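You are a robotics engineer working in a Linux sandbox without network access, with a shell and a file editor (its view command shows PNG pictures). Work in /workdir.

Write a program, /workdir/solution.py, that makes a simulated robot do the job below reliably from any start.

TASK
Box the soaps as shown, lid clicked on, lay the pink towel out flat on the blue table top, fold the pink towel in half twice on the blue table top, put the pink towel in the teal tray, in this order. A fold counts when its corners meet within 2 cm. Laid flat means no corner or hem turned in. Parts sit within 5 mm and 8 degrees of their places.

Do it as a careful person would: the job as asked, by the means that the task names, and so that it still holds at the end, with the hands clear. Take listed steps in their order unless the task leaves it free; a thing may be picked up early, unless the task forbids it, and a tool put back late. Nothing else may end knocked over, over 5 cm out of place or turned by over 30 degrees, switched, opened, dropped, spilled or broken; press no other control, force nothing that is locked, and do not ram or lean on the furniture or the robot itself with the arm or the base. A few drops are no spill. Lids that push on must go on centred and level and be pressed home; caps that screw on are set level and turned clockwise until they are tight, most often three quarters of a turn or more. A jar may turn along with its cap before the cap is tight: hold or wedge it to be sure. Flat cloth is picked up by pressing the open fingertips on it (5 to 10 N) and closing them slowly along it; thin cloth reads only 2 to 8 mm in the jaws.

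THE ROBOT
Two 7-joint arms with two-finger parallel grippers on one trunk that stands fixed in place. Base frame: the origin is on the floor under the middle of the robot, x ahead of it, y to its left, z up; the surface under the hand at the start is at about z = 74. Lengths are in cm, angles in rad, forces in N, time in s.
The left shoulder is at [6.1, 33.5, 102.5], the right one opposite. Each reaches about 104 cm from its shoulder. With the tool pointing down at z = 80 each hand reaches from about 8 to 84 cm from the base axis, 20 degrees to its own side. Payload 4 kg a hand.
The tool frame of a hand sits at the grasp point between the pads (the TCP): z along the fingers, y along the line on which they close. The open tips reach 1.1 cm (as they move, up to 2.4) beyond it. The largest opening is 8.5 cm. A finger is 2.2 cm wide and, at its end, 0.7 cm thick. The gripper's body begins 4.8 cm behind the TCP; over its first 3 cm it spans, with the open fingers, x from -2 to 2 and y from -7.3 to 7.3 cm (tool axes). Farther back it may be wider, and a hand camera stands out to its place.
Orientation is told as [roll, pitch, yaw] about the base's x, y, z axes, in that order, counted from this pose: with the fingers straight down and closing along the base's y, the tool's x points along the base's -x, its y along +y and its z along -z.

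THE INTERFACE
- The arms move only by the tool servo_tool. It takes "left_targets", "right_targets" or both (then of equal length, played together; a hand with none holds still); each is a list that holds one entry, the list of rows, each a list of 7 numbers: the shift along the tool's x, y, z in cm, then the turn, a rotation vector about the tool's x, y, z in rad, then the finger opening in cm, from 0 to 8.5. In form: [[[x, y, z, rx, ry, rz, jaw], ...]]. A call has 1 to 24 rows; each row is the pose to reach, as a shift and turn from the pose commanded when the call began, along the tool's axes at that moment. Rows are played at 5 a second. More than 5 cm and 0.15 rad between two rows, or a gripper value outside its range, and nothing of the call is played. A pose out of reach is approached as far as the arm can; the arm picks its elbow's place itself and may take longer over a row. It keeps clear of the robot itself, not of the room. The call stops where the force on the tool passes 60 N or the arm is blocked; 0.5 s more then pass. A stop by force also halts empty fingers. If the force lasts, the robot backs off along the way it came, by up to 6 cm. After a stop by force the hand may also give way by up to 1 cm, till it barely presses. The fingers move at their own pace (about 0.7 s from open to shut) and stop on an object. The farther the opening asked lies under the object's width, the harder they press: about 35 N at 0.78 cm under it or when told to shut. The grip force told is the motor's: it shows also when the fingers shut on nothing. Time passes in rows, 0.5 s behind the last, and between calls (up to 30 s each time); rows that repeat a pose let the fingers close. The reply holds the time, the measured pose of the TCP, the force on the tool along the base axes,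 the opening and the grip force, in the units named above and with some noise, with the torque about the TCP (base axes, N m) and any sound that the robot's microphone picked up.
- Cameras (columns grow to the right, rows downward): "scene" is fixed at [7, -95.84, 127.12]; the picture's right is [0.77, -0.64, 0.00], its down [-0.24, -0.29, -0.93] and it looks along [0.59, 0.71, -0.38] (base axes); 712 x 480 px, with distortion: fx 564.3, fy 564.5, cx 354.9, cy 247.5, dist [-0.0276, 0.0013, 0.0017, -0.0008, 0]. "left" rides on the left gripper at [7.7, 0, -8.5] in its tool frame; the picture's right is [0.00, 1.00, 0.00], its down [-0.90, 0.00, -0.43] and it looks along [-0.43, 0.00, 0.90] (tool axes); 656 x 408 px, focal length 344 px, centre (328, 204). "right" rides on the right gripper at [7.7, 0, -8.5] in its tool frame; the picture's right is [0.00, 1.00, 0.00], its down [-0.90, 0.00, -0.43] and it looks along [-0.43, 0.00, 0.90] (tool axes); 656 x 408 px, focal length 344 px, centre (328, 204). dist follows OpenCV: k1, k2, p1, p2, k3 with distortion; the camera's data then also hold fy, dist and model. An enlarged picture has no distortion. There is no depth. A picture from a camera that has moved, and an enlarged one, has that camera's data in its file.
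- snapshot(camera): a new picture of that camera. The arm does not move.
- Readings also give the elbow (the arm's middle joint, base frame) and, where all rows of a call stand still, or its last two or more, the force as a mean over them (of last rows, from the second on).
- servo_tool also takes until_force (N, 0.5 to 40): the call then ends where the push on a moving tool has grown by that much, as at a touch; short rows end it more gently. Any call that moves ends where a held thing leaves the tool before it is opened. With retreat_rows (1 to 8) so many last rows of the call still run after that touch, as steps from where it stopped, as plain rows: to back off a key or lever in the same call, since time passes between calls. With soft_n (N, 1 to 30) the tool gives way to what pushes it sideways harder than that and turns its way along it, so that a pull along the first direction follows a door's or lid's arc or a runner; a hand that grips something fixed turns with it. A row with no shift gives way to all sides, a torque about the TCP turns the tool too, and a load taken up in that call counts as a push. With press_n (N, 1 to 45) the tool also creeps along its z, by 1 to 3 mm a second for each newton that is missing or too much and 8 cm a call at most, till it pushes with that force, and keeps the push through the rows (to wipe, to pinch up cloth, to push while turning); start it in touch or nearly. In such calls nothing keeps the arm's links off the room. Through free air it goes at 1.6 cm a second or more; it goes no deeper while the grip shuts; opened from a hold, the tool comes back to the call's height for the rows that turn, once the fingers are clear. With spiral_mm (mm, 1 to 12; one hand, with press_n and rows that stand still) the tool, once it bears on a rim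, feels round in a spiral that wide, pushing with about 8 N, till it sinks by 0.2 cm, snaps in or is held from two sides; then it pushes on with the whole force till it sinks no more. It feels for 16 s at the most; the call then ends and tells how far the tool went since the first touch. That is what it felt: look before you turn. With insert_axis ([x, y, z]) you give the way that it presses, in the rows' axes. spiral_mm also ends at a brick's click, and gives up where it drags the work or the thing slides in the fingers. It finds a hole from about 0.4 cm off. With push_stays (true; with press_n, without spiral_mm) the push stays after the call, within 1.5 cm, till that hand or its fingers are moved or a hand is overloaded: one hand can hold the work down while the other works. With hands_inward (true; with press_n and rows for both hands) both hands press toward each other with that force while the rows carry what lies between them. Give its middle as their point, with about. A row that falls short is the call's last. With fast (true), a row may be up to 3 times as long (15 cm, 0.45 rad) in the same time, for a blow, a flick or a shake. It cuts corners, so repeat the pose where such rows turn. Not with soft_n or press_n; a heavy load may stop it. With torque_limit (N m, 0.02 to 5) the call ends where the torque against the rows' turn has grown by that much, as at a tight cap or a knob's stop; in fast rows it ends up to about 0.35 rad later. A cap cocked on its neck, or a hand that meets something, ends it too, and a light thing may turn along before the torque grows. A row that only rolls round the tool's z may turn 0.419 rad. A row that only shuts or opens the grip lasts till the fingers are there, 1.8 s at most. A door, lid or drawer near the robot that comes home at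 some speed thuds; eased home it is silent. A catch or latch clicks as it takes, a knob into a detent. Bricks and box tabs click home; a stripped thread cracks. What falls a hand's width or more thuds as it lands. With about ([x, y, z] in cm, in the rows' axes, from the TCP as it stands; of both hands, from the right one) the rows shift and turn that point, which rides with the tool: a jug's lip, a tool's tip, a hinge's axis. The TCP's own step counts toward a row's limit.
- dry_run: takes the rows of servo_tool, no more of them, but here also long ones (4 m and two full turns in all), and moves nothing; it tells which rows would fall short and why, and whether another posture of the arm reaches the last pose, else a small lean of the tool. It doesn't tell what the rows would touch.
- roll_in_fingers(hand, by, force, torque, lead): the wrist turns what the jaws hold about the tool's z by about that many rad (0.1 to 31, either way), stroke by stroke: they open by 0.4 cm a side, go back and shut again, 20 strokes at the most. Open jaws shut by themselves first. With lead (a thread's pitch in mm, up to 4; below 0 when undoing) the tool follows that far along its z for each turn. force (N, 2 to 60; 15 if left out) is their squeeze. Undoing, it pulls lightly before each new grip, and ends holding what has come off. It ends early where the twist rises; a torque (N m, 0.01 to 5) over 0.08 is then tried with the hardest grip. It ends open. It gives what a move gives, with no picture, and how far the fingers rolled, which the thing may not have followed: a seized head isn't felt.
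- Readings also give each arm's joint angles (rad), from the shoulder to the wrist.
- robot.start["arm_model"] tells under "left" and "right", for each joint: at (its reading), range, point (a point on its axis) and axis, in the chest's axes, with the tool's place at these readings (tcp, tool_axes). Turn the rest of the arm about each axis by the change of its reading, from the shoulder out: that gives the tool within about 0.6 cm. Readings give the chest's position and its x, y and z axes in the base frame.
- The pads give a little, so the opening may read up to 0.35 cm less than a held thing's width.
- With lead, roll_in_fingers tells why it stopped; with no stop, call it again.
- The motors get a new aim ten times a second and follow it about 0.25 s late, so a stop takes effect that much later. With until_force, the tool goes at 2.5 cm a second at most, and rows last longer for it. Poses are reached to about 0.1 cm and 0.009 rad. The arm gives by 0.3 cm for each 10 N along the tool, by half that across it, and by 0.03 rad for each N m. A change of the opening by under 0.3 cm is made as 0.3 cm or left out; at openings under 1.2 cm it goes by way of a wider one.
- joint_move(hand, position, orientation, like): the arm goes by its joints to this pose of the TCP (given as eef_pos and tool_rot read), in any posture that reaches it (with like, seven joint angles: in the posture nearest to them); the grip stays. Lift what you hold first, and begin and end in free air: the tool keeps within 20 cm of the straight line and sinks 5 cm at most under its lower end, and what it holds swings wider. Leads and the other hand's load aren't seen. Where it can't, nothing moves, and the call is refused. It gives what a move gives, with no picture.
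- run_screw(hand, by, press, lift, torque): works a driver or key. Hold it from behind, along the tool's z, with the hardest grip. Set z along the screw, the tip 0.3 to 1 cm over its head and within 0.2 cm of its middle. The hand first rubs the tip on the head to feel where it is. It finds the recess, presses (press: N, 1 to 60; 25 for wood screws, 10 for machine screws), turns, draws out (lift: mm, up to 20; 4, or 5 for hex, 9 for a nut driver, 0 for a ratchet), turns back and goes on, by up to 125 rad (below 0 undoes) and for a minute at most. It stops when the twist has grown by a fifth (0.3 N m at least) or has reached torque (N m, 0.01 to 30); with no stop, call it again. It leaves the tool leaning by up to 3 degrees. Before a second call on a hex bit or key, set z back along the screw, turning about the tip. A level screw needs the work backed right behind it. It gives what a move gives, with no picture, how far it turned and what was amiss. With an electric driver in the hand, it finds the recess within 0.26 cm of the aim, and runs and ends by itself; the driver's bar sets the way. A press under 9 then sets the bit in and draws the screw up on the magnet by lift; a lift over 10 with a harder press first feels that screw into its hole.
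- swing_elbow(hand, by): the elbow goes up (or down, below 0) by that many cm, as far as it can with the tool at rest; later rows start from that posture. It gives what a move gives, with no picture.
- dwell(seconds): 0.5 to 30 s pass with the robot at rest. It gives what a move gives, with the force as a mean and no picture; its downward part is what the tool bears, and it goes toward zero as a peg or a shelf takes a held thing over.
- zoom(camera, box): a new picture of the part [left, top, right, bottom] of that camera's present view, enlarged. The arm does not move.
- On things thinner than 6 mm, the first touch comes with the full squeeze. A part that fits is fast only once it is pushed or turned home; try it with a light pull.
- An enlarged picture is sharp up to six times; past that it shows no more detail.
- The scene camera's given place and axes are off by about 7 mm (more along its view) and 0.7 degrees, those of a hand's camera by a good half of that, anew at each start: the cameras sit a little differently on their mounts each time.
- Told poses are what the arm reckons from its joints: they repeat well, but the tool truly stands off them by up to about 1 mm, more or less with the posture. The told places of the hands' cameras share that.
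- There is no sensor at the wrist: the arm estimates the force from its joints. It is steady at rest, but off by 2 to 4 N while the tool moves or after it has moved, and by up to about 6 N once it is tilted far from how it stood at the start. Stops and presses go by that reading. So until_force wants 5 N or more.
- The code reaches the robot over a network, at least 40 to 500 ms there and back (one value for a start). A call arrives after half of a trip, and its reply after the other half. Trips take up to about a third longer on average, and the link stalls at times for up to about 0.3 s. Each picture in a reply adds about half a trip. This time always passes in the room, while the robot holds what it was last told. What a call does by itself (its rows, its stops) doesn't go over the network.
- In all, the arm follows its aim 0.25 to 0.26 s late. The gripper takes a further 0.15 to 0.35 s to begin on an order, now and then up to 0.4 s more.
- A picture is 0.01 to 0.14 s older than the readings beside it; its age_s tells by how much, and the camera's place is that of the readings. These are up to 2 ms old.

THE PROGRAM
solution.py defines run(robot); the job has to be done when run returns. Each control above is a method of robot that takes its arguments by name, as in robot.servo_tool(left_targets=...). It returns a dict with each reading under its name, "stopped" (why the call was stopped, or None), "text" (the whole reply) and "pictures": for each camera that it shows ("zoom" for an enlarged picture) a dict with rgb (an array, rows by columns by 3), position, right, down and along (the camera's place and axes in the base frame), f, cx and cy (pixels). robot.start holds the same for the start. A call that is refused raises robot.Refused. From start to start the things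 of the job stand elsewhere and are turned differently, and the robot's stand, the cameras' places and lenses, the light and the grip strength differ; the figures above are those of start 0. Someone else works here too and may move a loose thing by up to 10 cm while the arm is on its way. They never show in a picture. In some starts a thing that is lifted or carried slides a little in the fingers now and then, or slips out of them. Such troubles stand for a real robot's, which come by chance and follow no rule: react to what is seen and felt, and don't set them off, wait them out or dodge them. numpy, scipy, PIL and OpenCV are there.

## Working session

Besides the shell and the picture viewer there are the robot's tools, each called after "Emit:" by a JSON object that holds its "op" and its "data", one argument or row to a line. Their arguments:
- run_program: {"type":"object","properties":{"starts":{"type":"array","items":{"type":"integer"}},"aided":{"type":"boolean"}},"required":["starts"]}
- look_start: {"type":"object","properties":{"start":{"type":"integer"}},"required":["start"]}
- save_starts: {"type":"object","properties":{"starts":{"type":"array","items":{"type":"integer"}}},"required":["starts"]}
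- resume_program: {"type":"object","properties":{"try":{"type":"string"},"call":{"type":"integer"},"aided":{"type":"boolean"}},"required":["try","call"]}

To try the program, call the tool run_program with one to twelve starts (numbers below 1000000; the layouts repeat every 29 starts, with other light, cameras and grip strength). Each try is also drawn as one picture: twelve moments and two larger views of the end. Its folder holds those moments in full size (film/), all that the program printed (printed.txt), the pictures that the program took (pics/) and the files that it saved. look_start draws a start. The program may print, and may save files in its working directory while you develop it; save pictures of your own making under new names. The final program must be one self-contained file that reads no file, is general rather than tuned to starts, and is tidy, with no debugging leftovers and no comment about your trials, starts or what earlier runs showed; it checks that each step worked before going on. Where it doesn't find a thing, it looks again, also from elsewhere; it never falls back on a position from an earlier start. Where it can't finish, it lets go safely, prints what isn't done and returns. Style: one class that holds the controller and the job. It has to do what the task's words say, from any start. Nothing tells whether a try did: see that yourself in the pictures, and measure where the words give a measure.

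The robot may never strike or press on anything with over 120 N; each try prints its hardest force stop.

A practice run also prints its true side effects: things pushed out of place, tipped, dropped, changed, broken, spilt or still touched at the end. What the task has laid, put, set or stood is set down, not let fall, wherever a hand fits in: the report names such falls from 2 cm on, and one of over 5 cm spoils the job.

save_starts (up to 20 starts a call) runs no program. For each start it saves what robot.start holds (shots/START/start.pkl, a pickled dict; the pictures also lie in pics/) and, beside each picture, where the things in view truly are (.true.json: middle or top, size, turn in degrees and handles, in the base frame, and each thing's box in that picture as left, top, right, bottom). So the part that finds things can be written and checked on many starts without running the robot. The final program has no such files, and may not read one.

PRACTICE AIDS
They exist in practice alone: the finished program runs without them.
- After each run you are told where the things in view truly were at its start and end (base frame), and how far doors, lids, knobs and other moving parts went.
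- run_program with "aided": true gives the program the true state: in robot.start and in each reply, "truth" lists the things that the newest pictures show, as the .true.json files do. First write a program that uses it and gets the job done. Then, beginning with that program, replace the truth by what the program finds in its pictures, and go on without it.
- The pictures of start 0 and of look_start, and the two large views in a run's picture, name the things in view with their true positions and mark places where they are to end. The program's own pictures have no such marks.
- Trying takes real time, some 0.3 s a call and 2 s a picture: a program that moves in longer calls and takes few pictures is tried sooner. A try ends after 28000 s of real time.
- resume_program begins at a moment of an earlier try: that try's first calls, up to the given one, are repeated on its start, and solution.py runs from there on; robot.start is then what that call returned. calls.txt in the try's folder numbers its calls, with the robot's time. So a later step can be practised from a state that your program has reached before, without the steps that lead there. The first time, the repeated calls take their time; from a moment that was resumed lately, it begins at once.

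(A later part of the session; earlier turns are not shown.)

```bash
cd /workdir && cat src/a_head.py src/b1_geom.py src/b2_shapes.py src/c_motion.py
```

```text
"""Box the soaps, then spread the towel, fold it twice and put it in the tray.

Lengths are in cm, angles in rad, places in the robot's base frame. A hand's pose is
[x, y, z, yaw, lean x, lean y, jaw]: yaw is pi with the camera on the far side, and the
lean is the way the fingers point off the vertical. A thing's place is [x, y, yaw].
"""
import itertools
import math
from types import SimpleNamespace as Record

import cv2
import numpy as np
from scipy import ndimage
from scipy.optimize import least_squares
from scipy.spatial import KDTree
from scipy.spatial.transform import Rotation

PI = math.pi
HANDS = ("left", "right")
SIDE = {"left": 1.0, "right": -1.0}
POINTING_DOWN = np.diag([-1.0, 1.0, -1.0])
UPRIGHT = (0.0, 0.0)

TABLE = 74.0
WRIST = 31.0        # from the TCP back to the middle of the wrist
REACH = 71.5        # from the shoulder to the wrist, short of a straight elbow
OPEN = 8.5


def unit(vector):
    vector = np.asarray(vector, float)
    return vector / max(np.linalg.norm(vector), 1e-9)


def heading(angle):
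    return np.array([np.cos(angle), np.sin(angle)])


def bearing(vector):
    return np.arctan2(vector[1], vector[0])


def leftward(vector):
    return np.array([-vector[1], vector[0]])


def nearest(angle, reference, period=2 * PI):
    """The angle, changed by whole periods to lie nearest to the reference."""
    return (angle - reference + period / 2) % period - period / 2 + reference


def turn(*vector):
    return Rotation.from_rotvec(vector).as_matrix()


def tool_axes(yaw, lean=UPRIGHT):
    return turn(lean[1], -lean[0], 0) @ turn(0, 0, yaw) @ POINTING_DOWN


def yaw_and_lean(axes):
    lean = unit(axes[:2, 2]) * math.acos(min(1.0, -axes[2, 2]))
    return bearing((turn(lean[1], -lean[0], 0).T @ axes @ POINTING_DOWN)[:2, 0]), lean


def largest(mask):
    labels = ndimage.label(mask)[0]
    return labels == np.bincount(labels[mask]).argmax() if mask.any() else mask


def frame(position, axes):
    matrix = np.eye(4)
    matrix[:3, :3], matrix[:3, 3] = axes, position
    return matrix


def lying(point, yaw, height=TABLE):
    """The frame of a thing that stands level, with its foot at this height."""
    return frame([point[0], point[1], height], turn(0, 0, yaw))


def shifted(matrix, step):
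    return frame([step[0], step[1], 0], np.eye(3)) @ matrix


def raised(matrix, height):
    return frame([*matrix[:2, 3], height], matrix[:3, :3])


def nudge(change):
    return frame(change[:3], turn(*change[3:]))


def carry(matrix, points):
    return np.asarray(points, float) @ matrix[:3, :3].T + matrix[:3, 3]


def yaw_of(matrix):
    return bearing(matrix[:2, 0])


def box_distance(box, half, points):
    """From these points to the box with this middle frame; below zero inside it."""
    beyond = abs(carry(np.linalg.inv(box), points)) - half
    return np.linalg.norm(np.maximum(beyond, 0), axis=-1) + np.minimum(beyond.max(axis=-1), 0)


def block(length, width, foot, top, radius=0.0, upright_edges_only=False):
    """Points whose hull is a box with rounded edges."""
    rounding = radius * np.array([1, 1, not upright_edges_only])
    half = np.array([length, width, top - foot]) / 2 - rounding
    bulges = np.array([unit(way) for way in itertools.product((0, 1), repeat=3) if any(way)]) * rounding
    points = [np.array(signs) * (half + bulges) for signs in itertools.product((-1, 1), repeat=3)]
    return np.unique(np.concatenate(points) + [0, 0, (foot + top) / 2], axis=0)


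def tip_length(jaw):
    """How far the fingertips reach beyond the TCP at this opening."""
    return 2.4 - 1.3 * (max(jaw, 0.0) / OPEN) ** 2.3


def fingers(jaw):
    """The pads and the links behind them, as convex pieces in the tool's frame."""
    face, tip = jaw / 2, tip_length(jaw)
    pad = [(1.1, face, tip), (1.1, face + 0.7, tip), (1.1, face, tip - 3.8), (1.1, face + 1.1, tip - 3.8)]
    link = [(1.4, face, tip - 3.5), (1.4, face + 1.4, tip - 3.5), (1.9, face, tip - 4.8),
            (1.4, face + 3.1, tip - 4.8), (1.4, 6.9, -7.0), (1.9, 1.0, -7.0)]
    return [np.concatenate([np.array(piece) * [front, side, 1] for front in (-1, 1)])
            for piece in (pad, link) for side in (-1, 1)]


def kind(colour, size, *pieces):
    return Record(colour=colour, size=np.array(size), pieces=pieces)


KINDS = {
    "dish": kind("yellow", (14.4, 5.8, 2.2), block(14.4, 5.8, 0, 1.2, 0.05), block(13.7, 5.12, 1.2, 2.2)),
    "lid": kind("yellow", (14.4, 5.8, 2.8), block(14.4, 5.8, 0, 2.8, 0.2)),
    "box": kind("yellow", (14.4, 5.8, 4.0), block(14.4, 5.8, 0, 4.0, 0.2)),
    "grid": kind("white", (13.0, 4.4, 2.8), block(13.0, 4.2, 0.35, 0.5), block(0.3, 4.4, 0.5, 2.8)),
    "soap": kind("green", (5.8, 4.1, 2.5), block(5.75, 4.05, 0, 2.5, 0.55)),
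    "tray": kind("teal", (22.0, 26.0, 3.5), block(21.9, 25.9, 0, 3.5, 1.7, True)),
}
# The leaflet's frame is in the middle of its foot, with x to the back: the card's corners, then its base's.
LEAFLET_HULL = np.array([[x, y, z] for x, z in ((0, 0), (13.5, 26.5), (19.3, 0)) for y in (-21.0, 21.0)])

# The hand behind its fingers, as balls in the tool's frame: x, y, z, radius.
HAND_BALLS = np.array([[0, 0, -10, 4.2], [0, 0, -15, 4.7], [0, 0, -21, 4.7], [0, 0, -28, 5.2], [8.3, 0, -9.7, 2.3],
                       [6, 2.8, -16, 2.4], [6, -2.8, -16, 2.4], [-5, 0, -10.5, 2.4]])
# How each part is held: the tool's yaw on it, the fingertips' height over its foot, its width there, and the
# openings to come at it, to hold it and to let it go.
GRIPS = {
    "grid": Record(yaw=PI / 2, tips=1.2, width=0.3, wide=3.0, tight=0.0, loose=2.0),
    "soap": Record(yaw=0.0, tips=0.9, width=4.05, wide=6.4, tight=3.2, loose=5.2),
    "lid": Record(yaw=0.0, tips=1.0, width=5.75, wide=8.2, tight=5.0, loose=7.6),
    "box": Record(yaw=0.0, tips=1.8, width=5.75, wide=8.2, tight=5.0, loose=7.6),
}
# Where the parts' feet sit in the dish's frame.
GRID_SEAT, SOAP_SEATS, LID_SEAT = (0, 0, 0.4), ((3.3, 0, 0.9), (-3.3, 0, 0.9)), (0, 0, 1.2)
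TOWEL = (37.5, 29.2)
OVERHANG = 4.0      # of the folded towel over the table's edge, for a finger to get under it
GRIP_INSET = 5.5    # of the hold on the folded towel, from its loose corners
TRAY_FLOOR = TABLE + 0.4
HOVER = 83.5        # of the TCP, for a close look
CARRY = 4.1         # of a carried part's foot over the table

# Hues (degrees) of log(red / green), log(blue / green), once the table top has TABLE_TINT.
TABLE_TINT = np.array([-0.18, 0.0, 0.16])
HUES = {"pink": (-15, 70), "blue": (105, 162), "teal": (162, 203), "green": (203, 257), "yellow": (257, 320)}
SHADED = {"yellow": "green", "green": "teal"}    # upright sides take on the table's blue
CELL = 0.25                                 # of the maps that pictures are turned into
ON_TABLE = np.array([3, 3, 0, 0, 0, 0.5])   # how far a fit may shift and turn a thing, in its own axes
ASKEW = np.array([2, 2, 1.5, 0.2, 0.2, 0.3])
MOUNT_SLACK = np.array([0.4, 0.4, 0.4, 0.007, 0.007, 0.007])


class SoapAndTowelJob:
    def __init__(self, robot):
        self.robot = robot
        self.reading = dict(robot.start)
        self.jaw = {hand: OPEN for hand in HANDS}
        chest = np.array(robot.start["chest position"])
        self.cast, self.stalk = {}, {}
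        self.mount = {hand: np.zeros(6) for hand in HANDS}
        self.sounds = ""
        self.table = self.leaflet = self.dish = self.tray = None
        self.loose, self.seated = [], []
        self.held = self.grip = self.grip_seen = self.view = None
        self.lane = 4.0     # the y of the towel's middle when it is laid out
        self.cloth = self.clutter = np.zeros((0, 2))
        self.shoulder = {hand: chest + [6.1, 33.3 * SIDE[hand], 0] for hand in HANDS}

    # ------------------------------------------------------------------ arms

    def call(self, control, **arguments):
        reply = getattr(self.robot, control)(**arguments)
        self.reading.update(reply)
        return reply

    def position(self, hand):
        return np.array(self.reading[hand + "_eef_pos"], float)

    def axes(self, hand):
        return Rotation.from_euler("xyz", self.reading[hand + "_tool_rot"]).as_matrix() @ POINTING_DOWN

    def tool(self, hand):
        return frame(self.position(hand), self.axes(hand))

    def width(self, hand):
        return self.reading[hand + "_gripper_width"]

    def easy_yaw(self, hand, point):
        """The yaw that leaves the last joint in the middle of its range."""
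        return PI + bearing(np.asarray(point[:2]) - self.shoulder[hand][:2])

    def pose(self, hand):
        position, (yaw, lean) = self.position(hand), yaw_and_lean(self.axes(hand))
        wound = self.easy_yaw(hand, position) - SIDE[hand] * self.reading[hand + "_joint angles"][6]
        return np.array([*position, nearest(yaw, wound), *lean, self.jaw[hand]])

    def reaches(self, hand, point, lean=UPRIGHT):
        wrist = np.asarray(point) - WRIST * tool_axes(0, lean)[:, 2]
        return np.linalg.norm(wrist - self.shoulder[hand]) <= REACH

    def drawn_in(self, hand, point, lean):
        """The point, moved level toward the shoulder as far as the hand needs to get there."""
        inward = np.array([*unit((self.shoulder[hand] - point)[:2]), 0])
        return next((point + inward * step for step in np.arange(0, 6, 0.5) if self.reaches(hand, point + inward * step, lean)), point)

    def lean_to_reach(self, hand, point):
        """The least outward lean with which the hand gets there."""
        outward = unit((np.asarray(point) - self.shoulder[hand])[:2])
        return next((outward * lean for lean in np.arange(0, 0.9, 0.05) if self.reaches(hand, point, outward * lean)),
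                    outward * 0.9)

    def move(self, ways, pace=4.0, rows=1, rest=0, **options):
        """Leads the hands through their waypoints together; tells whether they got to the end.

        A waypoint may give "at" or "by", "yaw", "lean" and "jaw"; the rest stays as it is.
        """
        stops = {hand: [self.pose(hand)] for hand in ways}
        for hand, way in ways.items():
            for waypoint in way:
                pose = stops[hand][-1].copy()
                pose[:3] = waypoint.get("at", pose[:3] + waypoint.get("by", 0.0))
                if "yaw" in waypoint:
                    pose[3] = nearest(waypoint["yaw"], self.easy_yaw(hand, pose))
                pose[4:6] = waypoint.get("lean", pose[4:6])
                pose[6] = self.jaw[hand] = float(np.clip(waypoint.get("jaw", pose[6]), 0, OPEN))
                stops[hand].append(pose)
        stops = np.array(list(stops.values()))
        track = []
        for start, end in zip(stops.swapaxes(0, 1), stops.swapaxes(0, 1)[1:]):
            change = end - start
            shift = np.linalg.norm(change[:, :3], axis=1).max()
            twist = (abs(change[:, 3]) + np.linalg.norm(change[:, 4:6], axis=1)).max()
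            count = max(rows, math.ceil(shift / pace), math.ceil(twist / 0.13))
            track += [start + change * k / count for k in range(1, count + 1)]
        track += [track[-1]] * rest
        for first in range(0, len(track), 24):
            targets = {hand + "_targets": [[self.row(hand, poses[k]) for poses in track[first:first + 24]]]
                       for k, hand in enumerate(ways)}
            reply = self.call("servo_tool", **targets, **options)
            self.sounds += str(reply.get("heard") or "")
            if reply["stopped"] or any("out of reach" in key for key in reply):
                return False
        return True

    def row(self, hand, pose):
        back = self.axes(hand).T
        twist = Rotation.from_matrix(back @ tool_axes(pose[3], pose[4:6])).as_rotvec()
        shift = back @ (pose[:3] - self.position(hand))
        return [float(value) for value in (*shift, *twist, np.clip(pose[6], 0, OPEN))]

    def go(self, hand, *way, **options):
        return self.move({hand: way}, **options)

    def bear_down(self, hands, force):
        """Lets the hands sink till they rest on something; gives the reading that means this force there."""
        force += max(0.0, *(self.reading[hand + "_force"][2] - 1 for hand in hands))
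        for _ in range(8):
            before = {hand: self.position(hand)[2] for hand in hands}
            self.move({hand: [{}] for hand in hands}, rows=7, press_n=force)
            if all(before[hand] - self.position(hand)[2] < 0.2 for hand in hands):
                break
        return force

    def settle_posture(self, hand, point, yaw=PI, lean=UPRIGHT):
        """Goes to a pose high in free air by the joints, into the posture with the elbow on top."""
        pan = self.easy_yaw(hand, point) - PI
        roll = nearest(yaw, pan + PI) - pan - PI
        like = [-SIDE[hand] * pan, 0.3, 0.0, 1.7, 0.0, 1.1, -SIDE[hand] * roll]
        orientation = Rotation.from_matrix(tool_axes(yaw, lean) @ POINTING_DOWN).as_euler("xyz")
        try:
            self.call("joint_move", hand=hand, position=[float(value) for value in point],
                      orientation=orientation.tolist(), like=[float(value) for value in like])
        except self.robot.Refused:
            self.go(hand, dict(at=point, yaw=yaw, lean=lean))

    def is_wound_up(self, hand):
        angles = self.reading[hand + "_joint angles"]
        return abs(angles[2]) > 1.5 or abs(angles[4]) > 1.7 or angles[5] < 0

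    def rise(self, hand, height):
        if self.position(hand)[2] < height - 0.3:
            point = [*self.position(hand)[:2], height]
            lean = self.pose(hand)[4:6]
            self.go(hand, dict(at=point, lean=lean if self.reaches(hand, point, lean) else self.lean_to_reach(hand, point)))

    def stand_by(self, hand):
        """Takes the empty hand out of the way, to its own side."""
        self.rise(hand, 86)
        point = [46, 38 * SIDE[hand], 99]
        self.travel(hand, point, PI, jaw=OPEN)
        if self.is_wound_up(hand):
            self.settle_posture(hand, point)

    def get_ready(self, hand, height=86.0):
        """Lifts the empty hand, and mends the arm's posture where that has left the wrist near its stops."""
        self.rise(hand, height)
        if self.is_wound_up(hand):
            self.stand_by(hand)

    # ------------------------------------------------------------------ room to move

    def room(self, points, besides=(), cloth=True):
        """From these points to the nearest thing on the table."""
        points = np.asarray(points, float)
        slope = math.atan2(*LEAFLET_HULL[2, ::2])
        card = self.leaflet @ nudge([0, 0, 0, 0, slope, 0]) @ nudge([6, 0, 14.9, 0, 0, 0])
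        gaps = [box_distance(card, [6, 21, 14.9], points)]
        for thing in self.loose + [self.dish, self.tray]:
            if thing is not None and not any(thing is other for other in (self.held, *besides)):
                size = KINDS[thing.kind].size + [0, 0, 1.2 * (thing.kind == "dish")]
                gaps.append(box_distance(thing.frame @ nudge([0, 0, size[2] / 2, 0, 0, 0]), size / 2, points))
        for spots, height, margin in [(self.clutter, 3.8, 0.0)] + [(self.cloth, 4.5, 0.6)] * cloth:
            if len(spots):
                across = KDTree(spots).query(points[:, :2])[0]
                gaps.append(np.hypot(across, np.maximum(points[:, 2] - TABLE - height, 0)) - margin)
        return np.min(gaps, axis=0)

    def hand_room(self, point, yaw, lean, jaw, **ignored):
        balls = np.vstack([HAND_BALLS, np.pad(np.concatenate(fingers(jaw)), ((0, 0), (0, 1)))])
        tool = frame(point, tool_axes(yaw, lean))
        return (self.room(carry(tool, balls[:, :3]), **ignored) - balls[:, 3]).min()

    def travel(self, hand, point, yaw, lean=UPRIGHT, jaw=None, besides=(), **options):
        """Goes to a pose by the first of a few ways that keeps the hand clear."""
        start = self.pose(hand)
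        goal = np.array([*point, nearest(yaw, self.easy_yaw(hand, point)), *lean, start[6] if jaw is None else jaw])
        inward = [-12, 0, 0, 0, 0, 0, 0]
        ways = [[goal], [np.r_[goal[:3], start[3], goal[4:]], goal], [np.r_[start[:3], goal[3], start[4:]], goal],
                [start + inward, goal], [goal + inward, goal], [start + inward, goal + inward, goal]]

        def room(way):
            poses = np.concatenate([np.linspace(a, b, 9)[1:] for a, b in zip([start] + way, way)])
            return min([self.hand_room(pose[:3], pose[3], pose[4:6], pose[6], besides=besides, cloth=False)
                        for pose in poses[:-1]] + [1.5])

        way = ways[0] if room(ways[0]) >= 1.5 else max(ways, key=room)
        return self.go(hand, *[dict(at=pose[:3], yaw=pose[3], lean=pose[4:6], jaw=pose[6]) for pose in way], **options)

    def overlook(self, hand, point, height=104.0, lean=0.42):
        """A view from above, with this point on the table in the part that the fingers leave free."""
        place = [min(point[0] - (0.27 + lean - 0.42) * (height - 63), self.table.near + 26), point[1], height]
        self.get_ready(hand)
        self.travel(hand, place, PI, (lean, 0), OPEN)
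        return self.look(hand)
```

```bash
cd /workdir && cat src/d_vision.py src/e_survey.py
```

```text
    # ------------------------------------------------------------------ pictures

    def look(self, hand):
        return self.develop(hand, self.call("snapshot", camera=hand)["pictures"][hand])

    def develop(self, hand, picture):
        """A view: the picture, balanced on the table's colour, with a mask for each colour."""
        rgb = picture["rgb"].astype(np.float32) + 3
        smooth = cv2.GaussianBlur(rgb, (0, 0), 0.9)
        tint = np.log(smooth / smooth[..., 1:2])
        blueness = tint[..., 2] - tint[..., 0]
        table = (blueness > 0.15) & (tint[..., 2] > -0.4 * tint[..., 0] - 0.02) & (tint[..., 0] < -0.04)
        table &= smooth[..., 1] > 45
        axes = np.array([picture[way] for way in ("right", "down", "along")]).T
        if hand not in self.cast:
            self.cast[hand] = np.median(tint[table], axis=0) - TABLE_TINT
            self.stalk[hand] = (picture["position"] - self.position(hand)) @ axes
        tint -= self.cast[hand]
        hue = (np.degrees(np.arctan2(tint[..., 2], tint[..., 0])) + 30) % 360 - 30
        strength = np.hypot(tint[..., 0], tint[..., 2])
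        masks = {colour: (hue > low) & (hue <= high) & (strength > 0.12) & (smooth.max(axis=2) > 21)
                 for colour, (low, high) in HUES.items()}
        level = np.median(smooth[..., 1][masks["blue"]]) if masks["blue"].sum() > 3000 else 100.0
        share, light = (cv2.blur(masks["blue"] * value, (91, 91)) for value in (np.float32(1), smooth[..., 1]))
        shaded = 1.15 * (light + 0.02 * level) / (share + 0.02)
        masks["white"] = (strength <= 0.12) & (smooth[..., 1] > np.minimum(1.05 * level, shaded))
        view = Record(hand=hand, rgb=rgb * np.exp(-self.cast[hand]).astype(np.float32) / level, masks=masks,
                      told=frame(self.position(hand) + axes @ self.stalk[hand], axes),
                      focal=picture["f"], centre=np.array([picture["cx"], picture["cy"]]),
                      hidden=np.zeros(rgb.shape[:2], np.uint8))
        for piece in fingers(self.width(hand)):
            self.hide(view, carry(self.tool(hand), piece), 0.3)
        view.bare = view.hidden.copy()
        if self.leaflet is not None:
            self.hide(view, carry(self.leaflet, LEAFLET_HULL), 0.5)
        return view

    def hide(self, view, points, margin):
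        """Marks the hull of these points as a part of the view that tells nothing."""
        points = (points[:, None] + margin * np.vstack([np.eye(3), -np.eye(3)])).reshape(-1, 3)
        pixels = np.clip(self.project(view, points), -9000, 9000).astype(np.int32)
        cv2.fillConvexPoly(view.hidden, cv2.convexHull(pixels), 1)

    def camera(self, view):
        return view.told @ nudge(self.mount[view.hand])

    def project(self, view, points):
        camera = self.camera(view)
        seen = (np.asarray(points, float) - camera[:3, 3]) @ camera[:3, :3]
        return view.centre + view.focal * seen[..., :2] / np.maximum(seen[..., 2:], 0.5)

    def unproject(self, view, pixels, height):
        camera = self.camera(view)
        slopes = (np.asarray(pixels, float) - view.centre) / view.focal
        rays = np.concatenate([slopes, np.ones_like(slopes[..., :1])], axis=-1) @ camera[:3, :3].T
        return camera[:3, 3] + rays * (height - camera[2, 3]) / rays[..., 2:]

    @staticmethod
    def sample(image, pixels, outside=0.0):
        pixels = pixels.astype(np.float32)
        return cv2.remap(image.astype(np.float32), pixels[..., 0], pixels[..., 1], cv2.INTER_LINEAR,
                         borderValue=outside)

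    @staticmethod
    def cells(low, high, height):
        x, y = np.meshgrid(np.arange(low[0], high[0], CELL), np.arange(low[1], high[1], CELL), indexing="ij")
        return np.stack([x, y, np.full_like(x, height)], axis=-1)

    def vote(self, views, colours, cells):
        """For each cell: 1 where the views show one of these colours, -1 where another, 0 where none sees it."""
        total, count = 0.0, 0.0
        for view in views:
            pixels = self.project(view, cells)
            seen = self.sample(view.hidden, pixels, 1.0) < 0.5
            mask = sum((view.masks[colour] for colour in colours), np.zeros(view.hidden.shape, bool))
            total = total + seen * (2 * self.sample(mask, pixels) - 1)
            count = count + seen
        return total / np.maximum(count, 1)

    # ------------------------------------------------------------------ rigid things

    def outline(self, view, thing, reach):
        """Points on the thing's expected outline, and where the picture has that edge near them."""
        model = KINDS[thing.kind]
        hulls = []
        for piece in model.pieces:
            pixels = self.project(view, carry(thing.frame, piece)).astype(np.float32)
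            order = cv2.convexHull(pixels, returnPoints=False)[:, 0]
            hulls.append((piece[order], pixels[order]))
        points, normals = [np.zeros((0, 3))], [np.zeros((0, 2))]
        for corners, pixels in hulls:
            for k in range(len(corners)):
                side = pixels[k] - pixels[k - 1]
                count = min(int(np.linalg.norm(side) / 4), 60)
                shares = (np.arange(count)[:, None] + 0.5) / max(count, 1)
                points.append(corners[k - 1] + shares * (corners[k] - corners[k - 1]))
                normals.append(np.tile(-leftward(unit(side)), (count, 1)))
        points, normals = np.concatenate(points), np.concatenate(normals)
        pixels = self.project(view, carry(thing.frame, points))
        outer = [all(cv2.pointPolygonTest(hull, tuple(map(float, pixel)), False) < 0 for _, hull in hulls)
                 for pixel in pixels + 1.5 * normals]
        points, normals, pixels = points[outer], normals[outer], pixels[outer]
        if not len(points):
            return Record(points=points, normals=normals, pixels=pixels, visible=0, total=1)
        steps = np.arange(-reach - 3, reach + 3.1, 0.5)
        probes = pixels[:, None] + steps[None, :, None] * normals[:, None]
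        inside = self.sample(view.masks[model.colour] | view.masks[SHADED.get(model.colour, model.colour)], probes) > 0.5
        hidden = self.sample(view.hidden, probes, 1.0) > 0.2
        leaves = inside[:, :-5] & ~(inside | hidden)[:, 1:-4] & ~(inside | hidden)[:, 5:]
        leaves[:, :5] = False
        last = leaves.shape[1] - 1 - np.argmax(leaves[:, ::-1], axis=1)
        colours, each = self.sample(view.rgb, probes), np.arange(len(probes))
        inner, outer = (colours[each[:, None], np.clip(last[:, None] + span, 0, len(steps) - 1)].mean(axis=1)
                        for span in (np.arange(-6, -2), np.arange(3, 7)))
        # Shadows change the background's brightness, so that part of the contrast counts less.
        shade = ((inner - outer) * outer).sum(axis=1) / np.maximum((outer ** 2).sum(axis=1), 1e-6)
        contrast = inner - outer * (1 + 0.8 * shade[:, None])
        drop = np.maximum(-np.diff((colours * contrast[:, None]).sum(axis=2), axis=1), 0) ** 2
        drop *= abs(np.arange(drop.shape[1]) - last[:, None]) <= 4
        offsets = (drop * (steps[:-1] + 0.25)).sum(axis=1) / np.maximum(drop.sum(axis=1), 1e-14)
        found = leaves.any(axis=1)
        return Record(points=points[found], normals=normals[found], total=len(points),
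                      pixels=(pixels + offsets[:, None] * normals)[found],
                      visible=int((found | ~hidden[:, len(steps) // 2]).sum()))

    def fit(self, views, things, slack=ON_TABLE, reaches=(10, 5, 3, 2), tolerance=1.0, calibrate=None):
        """Moves the things, and if asked that hand's camera mount, till their outlines lie on the edges.

        Each thing is told which share of its visible outline matches, and which share is visible.
        """
        free = slack > 0
        starts = [thing.frame.copy() for thing in things]
        spread = np.concatenate([np.tile(slack[free], len(things)), MOUNT_SLACK if calibrate else []])
        guess = np.zeros(len(spread))
        if calibrate:
            guess[-6:] = self.mount[calibrate] / MOUNT_SLACK

        def misfit(values):
            changes = values * spread
            for k, thing in enumerate(things):
                change = np.zeros(6)
                change[free] = changes[k * free.sum():(k + 1) * free.sum()]
                thing.frame = starts[k] @ nudge(change)
            if calibrate:
                self.mount[calibrate] = changes[-6:]
            gaps = [((self.project(view, carry(thing.frame, edge.points)) - edge.pixels) * edge.normals).sum(axis=1)
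                    for view, thing, edge in edges]
            return np.concatenate(gaps + [values])

        def soften(squares):
            scale = np.full(len(squares), (reach / 4) ** 2)
            scale[len(squares) - len(spread):] = 1e4
            ratio = 1 + squares / scale
            return np.array([scale * np.log(ratio), 1 / ratio, np.zeros_like(ratio)])

        for reach in reaches:
            edges = [(view, thing, self.outline(view, thing, reach)) for view in views for thing in things]
            guess = least_squares(misfit, guess, loss=soften, max_nfev=12, xtol=1e-3).x
            misfit(guess)
        for thing in things:
            scales = [view.focal / np.linalg.norm((view.told - thing.frame)[:3, 3]) for view in views]
            own = [self.outline(view, thing, tolerance + 0.07 * scale) for view, scale in zip(views, scales)]
            visible = sum(edge.visible for edge in own)
            thing.match = sum(len(edge.points) for edge in own) / max(visible, 1)
            thing.visible = visible / sum(edge.total for edge in own)

    def spot(self, views, name, count, around=None):
        """Up to so many things of this kind, on the whole table or around a point, the clearest first."""
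        model = KINDS[name]
        low, high = (self.table.near - 3, self.table.right), (self.table.near + 64, self.table.left + 3)
        if around is not None:
            low, high = np.maximum(low, around[:2] - 28), np.minimum(high, around[:2] + 28)
        cells = self.cells(low, high, TABLE + (0.5 if name == "grid" else 0.6 * model.size[2]))
        colours = ("yellow", "white", "green") if name == "dish" else (model.colour,)
        votes = self.vote(views, colours, cells).astype(np.float32)
        if name == "grid":
            votes = cv2.morphologyEx(votes, cv2.MORPH_CLOSE, np.ones((5, 5)))
        span = int((np.hypot(*model.size[:2]) / 2 + 1.5) / CELL)
        offsets = np.mgrid[-span:span + 1, -span:span + 1].transpose(1, 2, 0) * CELL
        yaws, scores = np.arange(0, PI, PI / 24), []
        for yaw in yaws:
            beyond = (abs(offsets @ turn(0, 0, yaw)[:2, :2]) - model.size[:2] / 2).max(axis=-1)
            core, ring = beyond < 0, (beyond > 0.3) & (beyond < 1.3)
            pattern = (core / core.sum() - 0.7 * ring / ring.sum()).astype(np.float32)
            scores.append(cv2.filter2D(votes, -1, pattern, borderType=cv2.BORDER_CONSTANT))
        best, turned, things = np.max(scores, axis=0), np.argmax(scores, axis=0), []
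        for _ in range(count + 3):
            peak = np.unravel_index(np.argmax(best), best.shape)
            if best[peak] < 0.55 or len(things) == count:
                break
            thing = Record(kind=name, frame=lying(cells[peak], yaws[turned[peak]]))
            best[(abs(carry(np.linalg.inv(thing.frame), cells)[..., :2]) < model.size[:2] / 2 + 1.5).all(axis=-1)] = 0
            rivals = [thing] + [Record(kind=name, frame=thing.frame @ nudge([0, 0, 0, 0, 0, PI / 2]))] * (name == "tray")
            for rival in rivals:
                self.fit(views, [rival], reaches=(24, 14, 8, 5) if name == "tray" else (14, 8, 5), tolerance=3.5)
            thing = max(rivals, key=lambda rival: rival.match)
            if thing.match > 0.4 and (name not in ("dish", "lid") or self.dish_or_lid(views, thing) == name):
                things.append(thing)
        return things

    def dish_or_lid(self, views, thing):
        """From above, the dish shows the lines of its rim, while the lid is smooth."""
        across, along = np.meshgrid(np.linspace(-2.45, 2.45, 50), np.linspace(-5, 5, 30))
        top = np.stack([along, across, np.full_like(along, KINDS[thing.kind].size[2])], axis=-1)
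        steps = []
        for view in views:
            pixels = self.project(view, carry(thing.frame, top))
            rows = (self.sample(view.hidden, pixels, 1.0) < 0.5).all(axis=1)
            if rows.sum() >= 10:
                profile = np.log(self.sample(view.rgb[..., 1], pixels[rows])).mean(axis=0)
                steps.append(abs(profile[4:] - 2 * profile[2:-2] + profile[:-4]).max())
        return None if not steps else "dish" if np.percentile(steps, 30) > 0.12 else "lid"

    # ------------------------------------------------------------------ survey

    def survey(self):
        """Finds everything on the table, and from the same views how the cameras truly sit on the hands."""
        stations = [((37, 24, 104), PI, 0.42), ((50, 29, 102), 1.5 * PI, 0), ((50, 21, 102), 0.5 * PI, 0),
                    ((60, 24, 107), PI, 0.55)]
        views = {hand: [] for hand in HANDS}
        self.leaflet = None
        for number, ((x, y, z), yaw, lean) in enumerate(stations):
            ways = {hand: [dict(at=[x, y * SIDE[hand], z], yaw=yaw * SIDE[hand], lean=(lean, 0), jaw=OPEN)]
                    for hand in HANDS}
            if number == 0:
                for hand in HANDS:
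                    self.settle_posture(hand, [44, 26 * SIDE[hand], 104])
            self.move(ways)
            for hand in HANDS:
                views[hand].append(self.look(hand))
        self.study(views["left"], views["right"])

    def study(self, left, right):
        self.find_table(left + right)
        far = [left[-1], right[-1]]
        self.find_leaflet(far)
        for view in left + right:
            self.hide(view, carry(self.leaflet, LEAFLET_HULL), 0.8)
        self.find_parts(left)
        trays = self.spot(right, "tray", 1)
        if self.dish is None or not trays:
            raise RuntimeError("the soap dish or the tray is not to be seen")
        self.tray = trays[0]
        self.fit(left, self.loose + [self.dish], reaches=(14, 10, 6, 3, 2), calibrate="left")
        self.fit(right, trays, reaches=(14, 10, 6, 3, 2), calibrate="right")
        self.find_table(left + right)
        self.find_leaflet(far)
        self.map_cloth(left + right)

    def find_table(self, views):
        cells = self.cells((15, -85), (70, 85), TABLE)
        top = largest(ndimage.binary_opening(self.vote(views, ["blue", "teal", "pink", "yellow", "green"], cells) > 0.2, iterations=2))
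        if not top.any():
            raise RuntimeError("the blue table top is not to be seen")
        x, y = np.where(top, cells[..., 0], np.nan), np.where(top, cells[..., 1], np.nan)
        rows, columns = top.any(axis=1), top.any(axis=0)
        self.table = Record(near=np.percentile(np.nanmin(x[:, columns], axis=0), 30),
                            left=np.percentile(np.nanmax(y[rows], axis=1), 70),
                            right=np.percentile(np.nanmin(y[rows], axis=1), 30))

    def find_leaflet(self, views):
        """Its foot is the long straight front of the largest white patch."""
        views = [Record(**dict(vars(view), hidden=view.bare)) for view in views]
        cells = self.cells((self.table.near + 20, self.table.right), (self.table.near + 60, self.table.left), TABLE)
        paper = largest(ndimage.binary_opening(self.vote(views, ["white", "yellow", "green"], cells) > -0.1, iterations=2)
                        & (self.vote(views, [], cells) < 0))
        first, columns = paper.argmax(axis=0), np.arange(paper.shape[1])
        margin = ndimage.binary_dilation(self.vote(views, ["white"], cells) > -0.1, iterations=1)
        front = cells[first, columns, :2][paper.any(axis=0) & margin[first, columns]]
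        if len(front) < 60:
            raise RuntimeError("the leaflet is not to be seen")
        lines = [(yaw, abs((front - point) @ heading(yaw)) < 0.6)
                 for yaw in np.arange(-0.6, 0.6, 0.015) for point in front[::8]]
        yaw, on_line = max(lines, key=lambda line: line[1].sum())
        self.leaflet = lying(front[on_line][[0, -1]].mean(axis=0), yaw)

    def check_leaflet(self):
        """The leaflet may have been moved, and it is the one tall thing that the hands come near."""
        self.find_leaflet([self.overlook("left", (self.table.near + 38, max(self.leaflet[1, 3], 0) + 4), 107, 0.55)])

    def find_parts(self, views):
        """Notes the dish and the parts that do not sit in it."""
        self.dish = next(iter(self.spot(views, "dish", 1)), self.dish)
        parts = [part for name, count in (("grid", 1), ("soap", 2), ("lid", 1)) for part in self.spot(views, name, count)]
        self.loose = [part for part in parts if self.dish is None or not any(
            part.kind == name and np.linalg.norm(carry(self.dish.frame, seat)[:2] - part.frame[:2, 3]) < 2
            for name, seat in self.seated)]

    def map_cloth(self, views):
        cells = self.cells((self.table.near, self.table.right), (self.table.near + 55, self.table.left), TABLE + 1.5)[::4, ::4]
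        self.cloth = cells[self.vote(views, ["pink"], cells) > 0.1, :2]

    def views_round(self):
        return [self.overlook("left", (self.table.near + 14, 28)), self.overlook("left", (self.table.near + 42, 22), 107, 0.55)]

    def look_round(self):
        """Looks for the parts anew, from above."""
        self.keeping_ends(self.find_parts, self.views_round())
```

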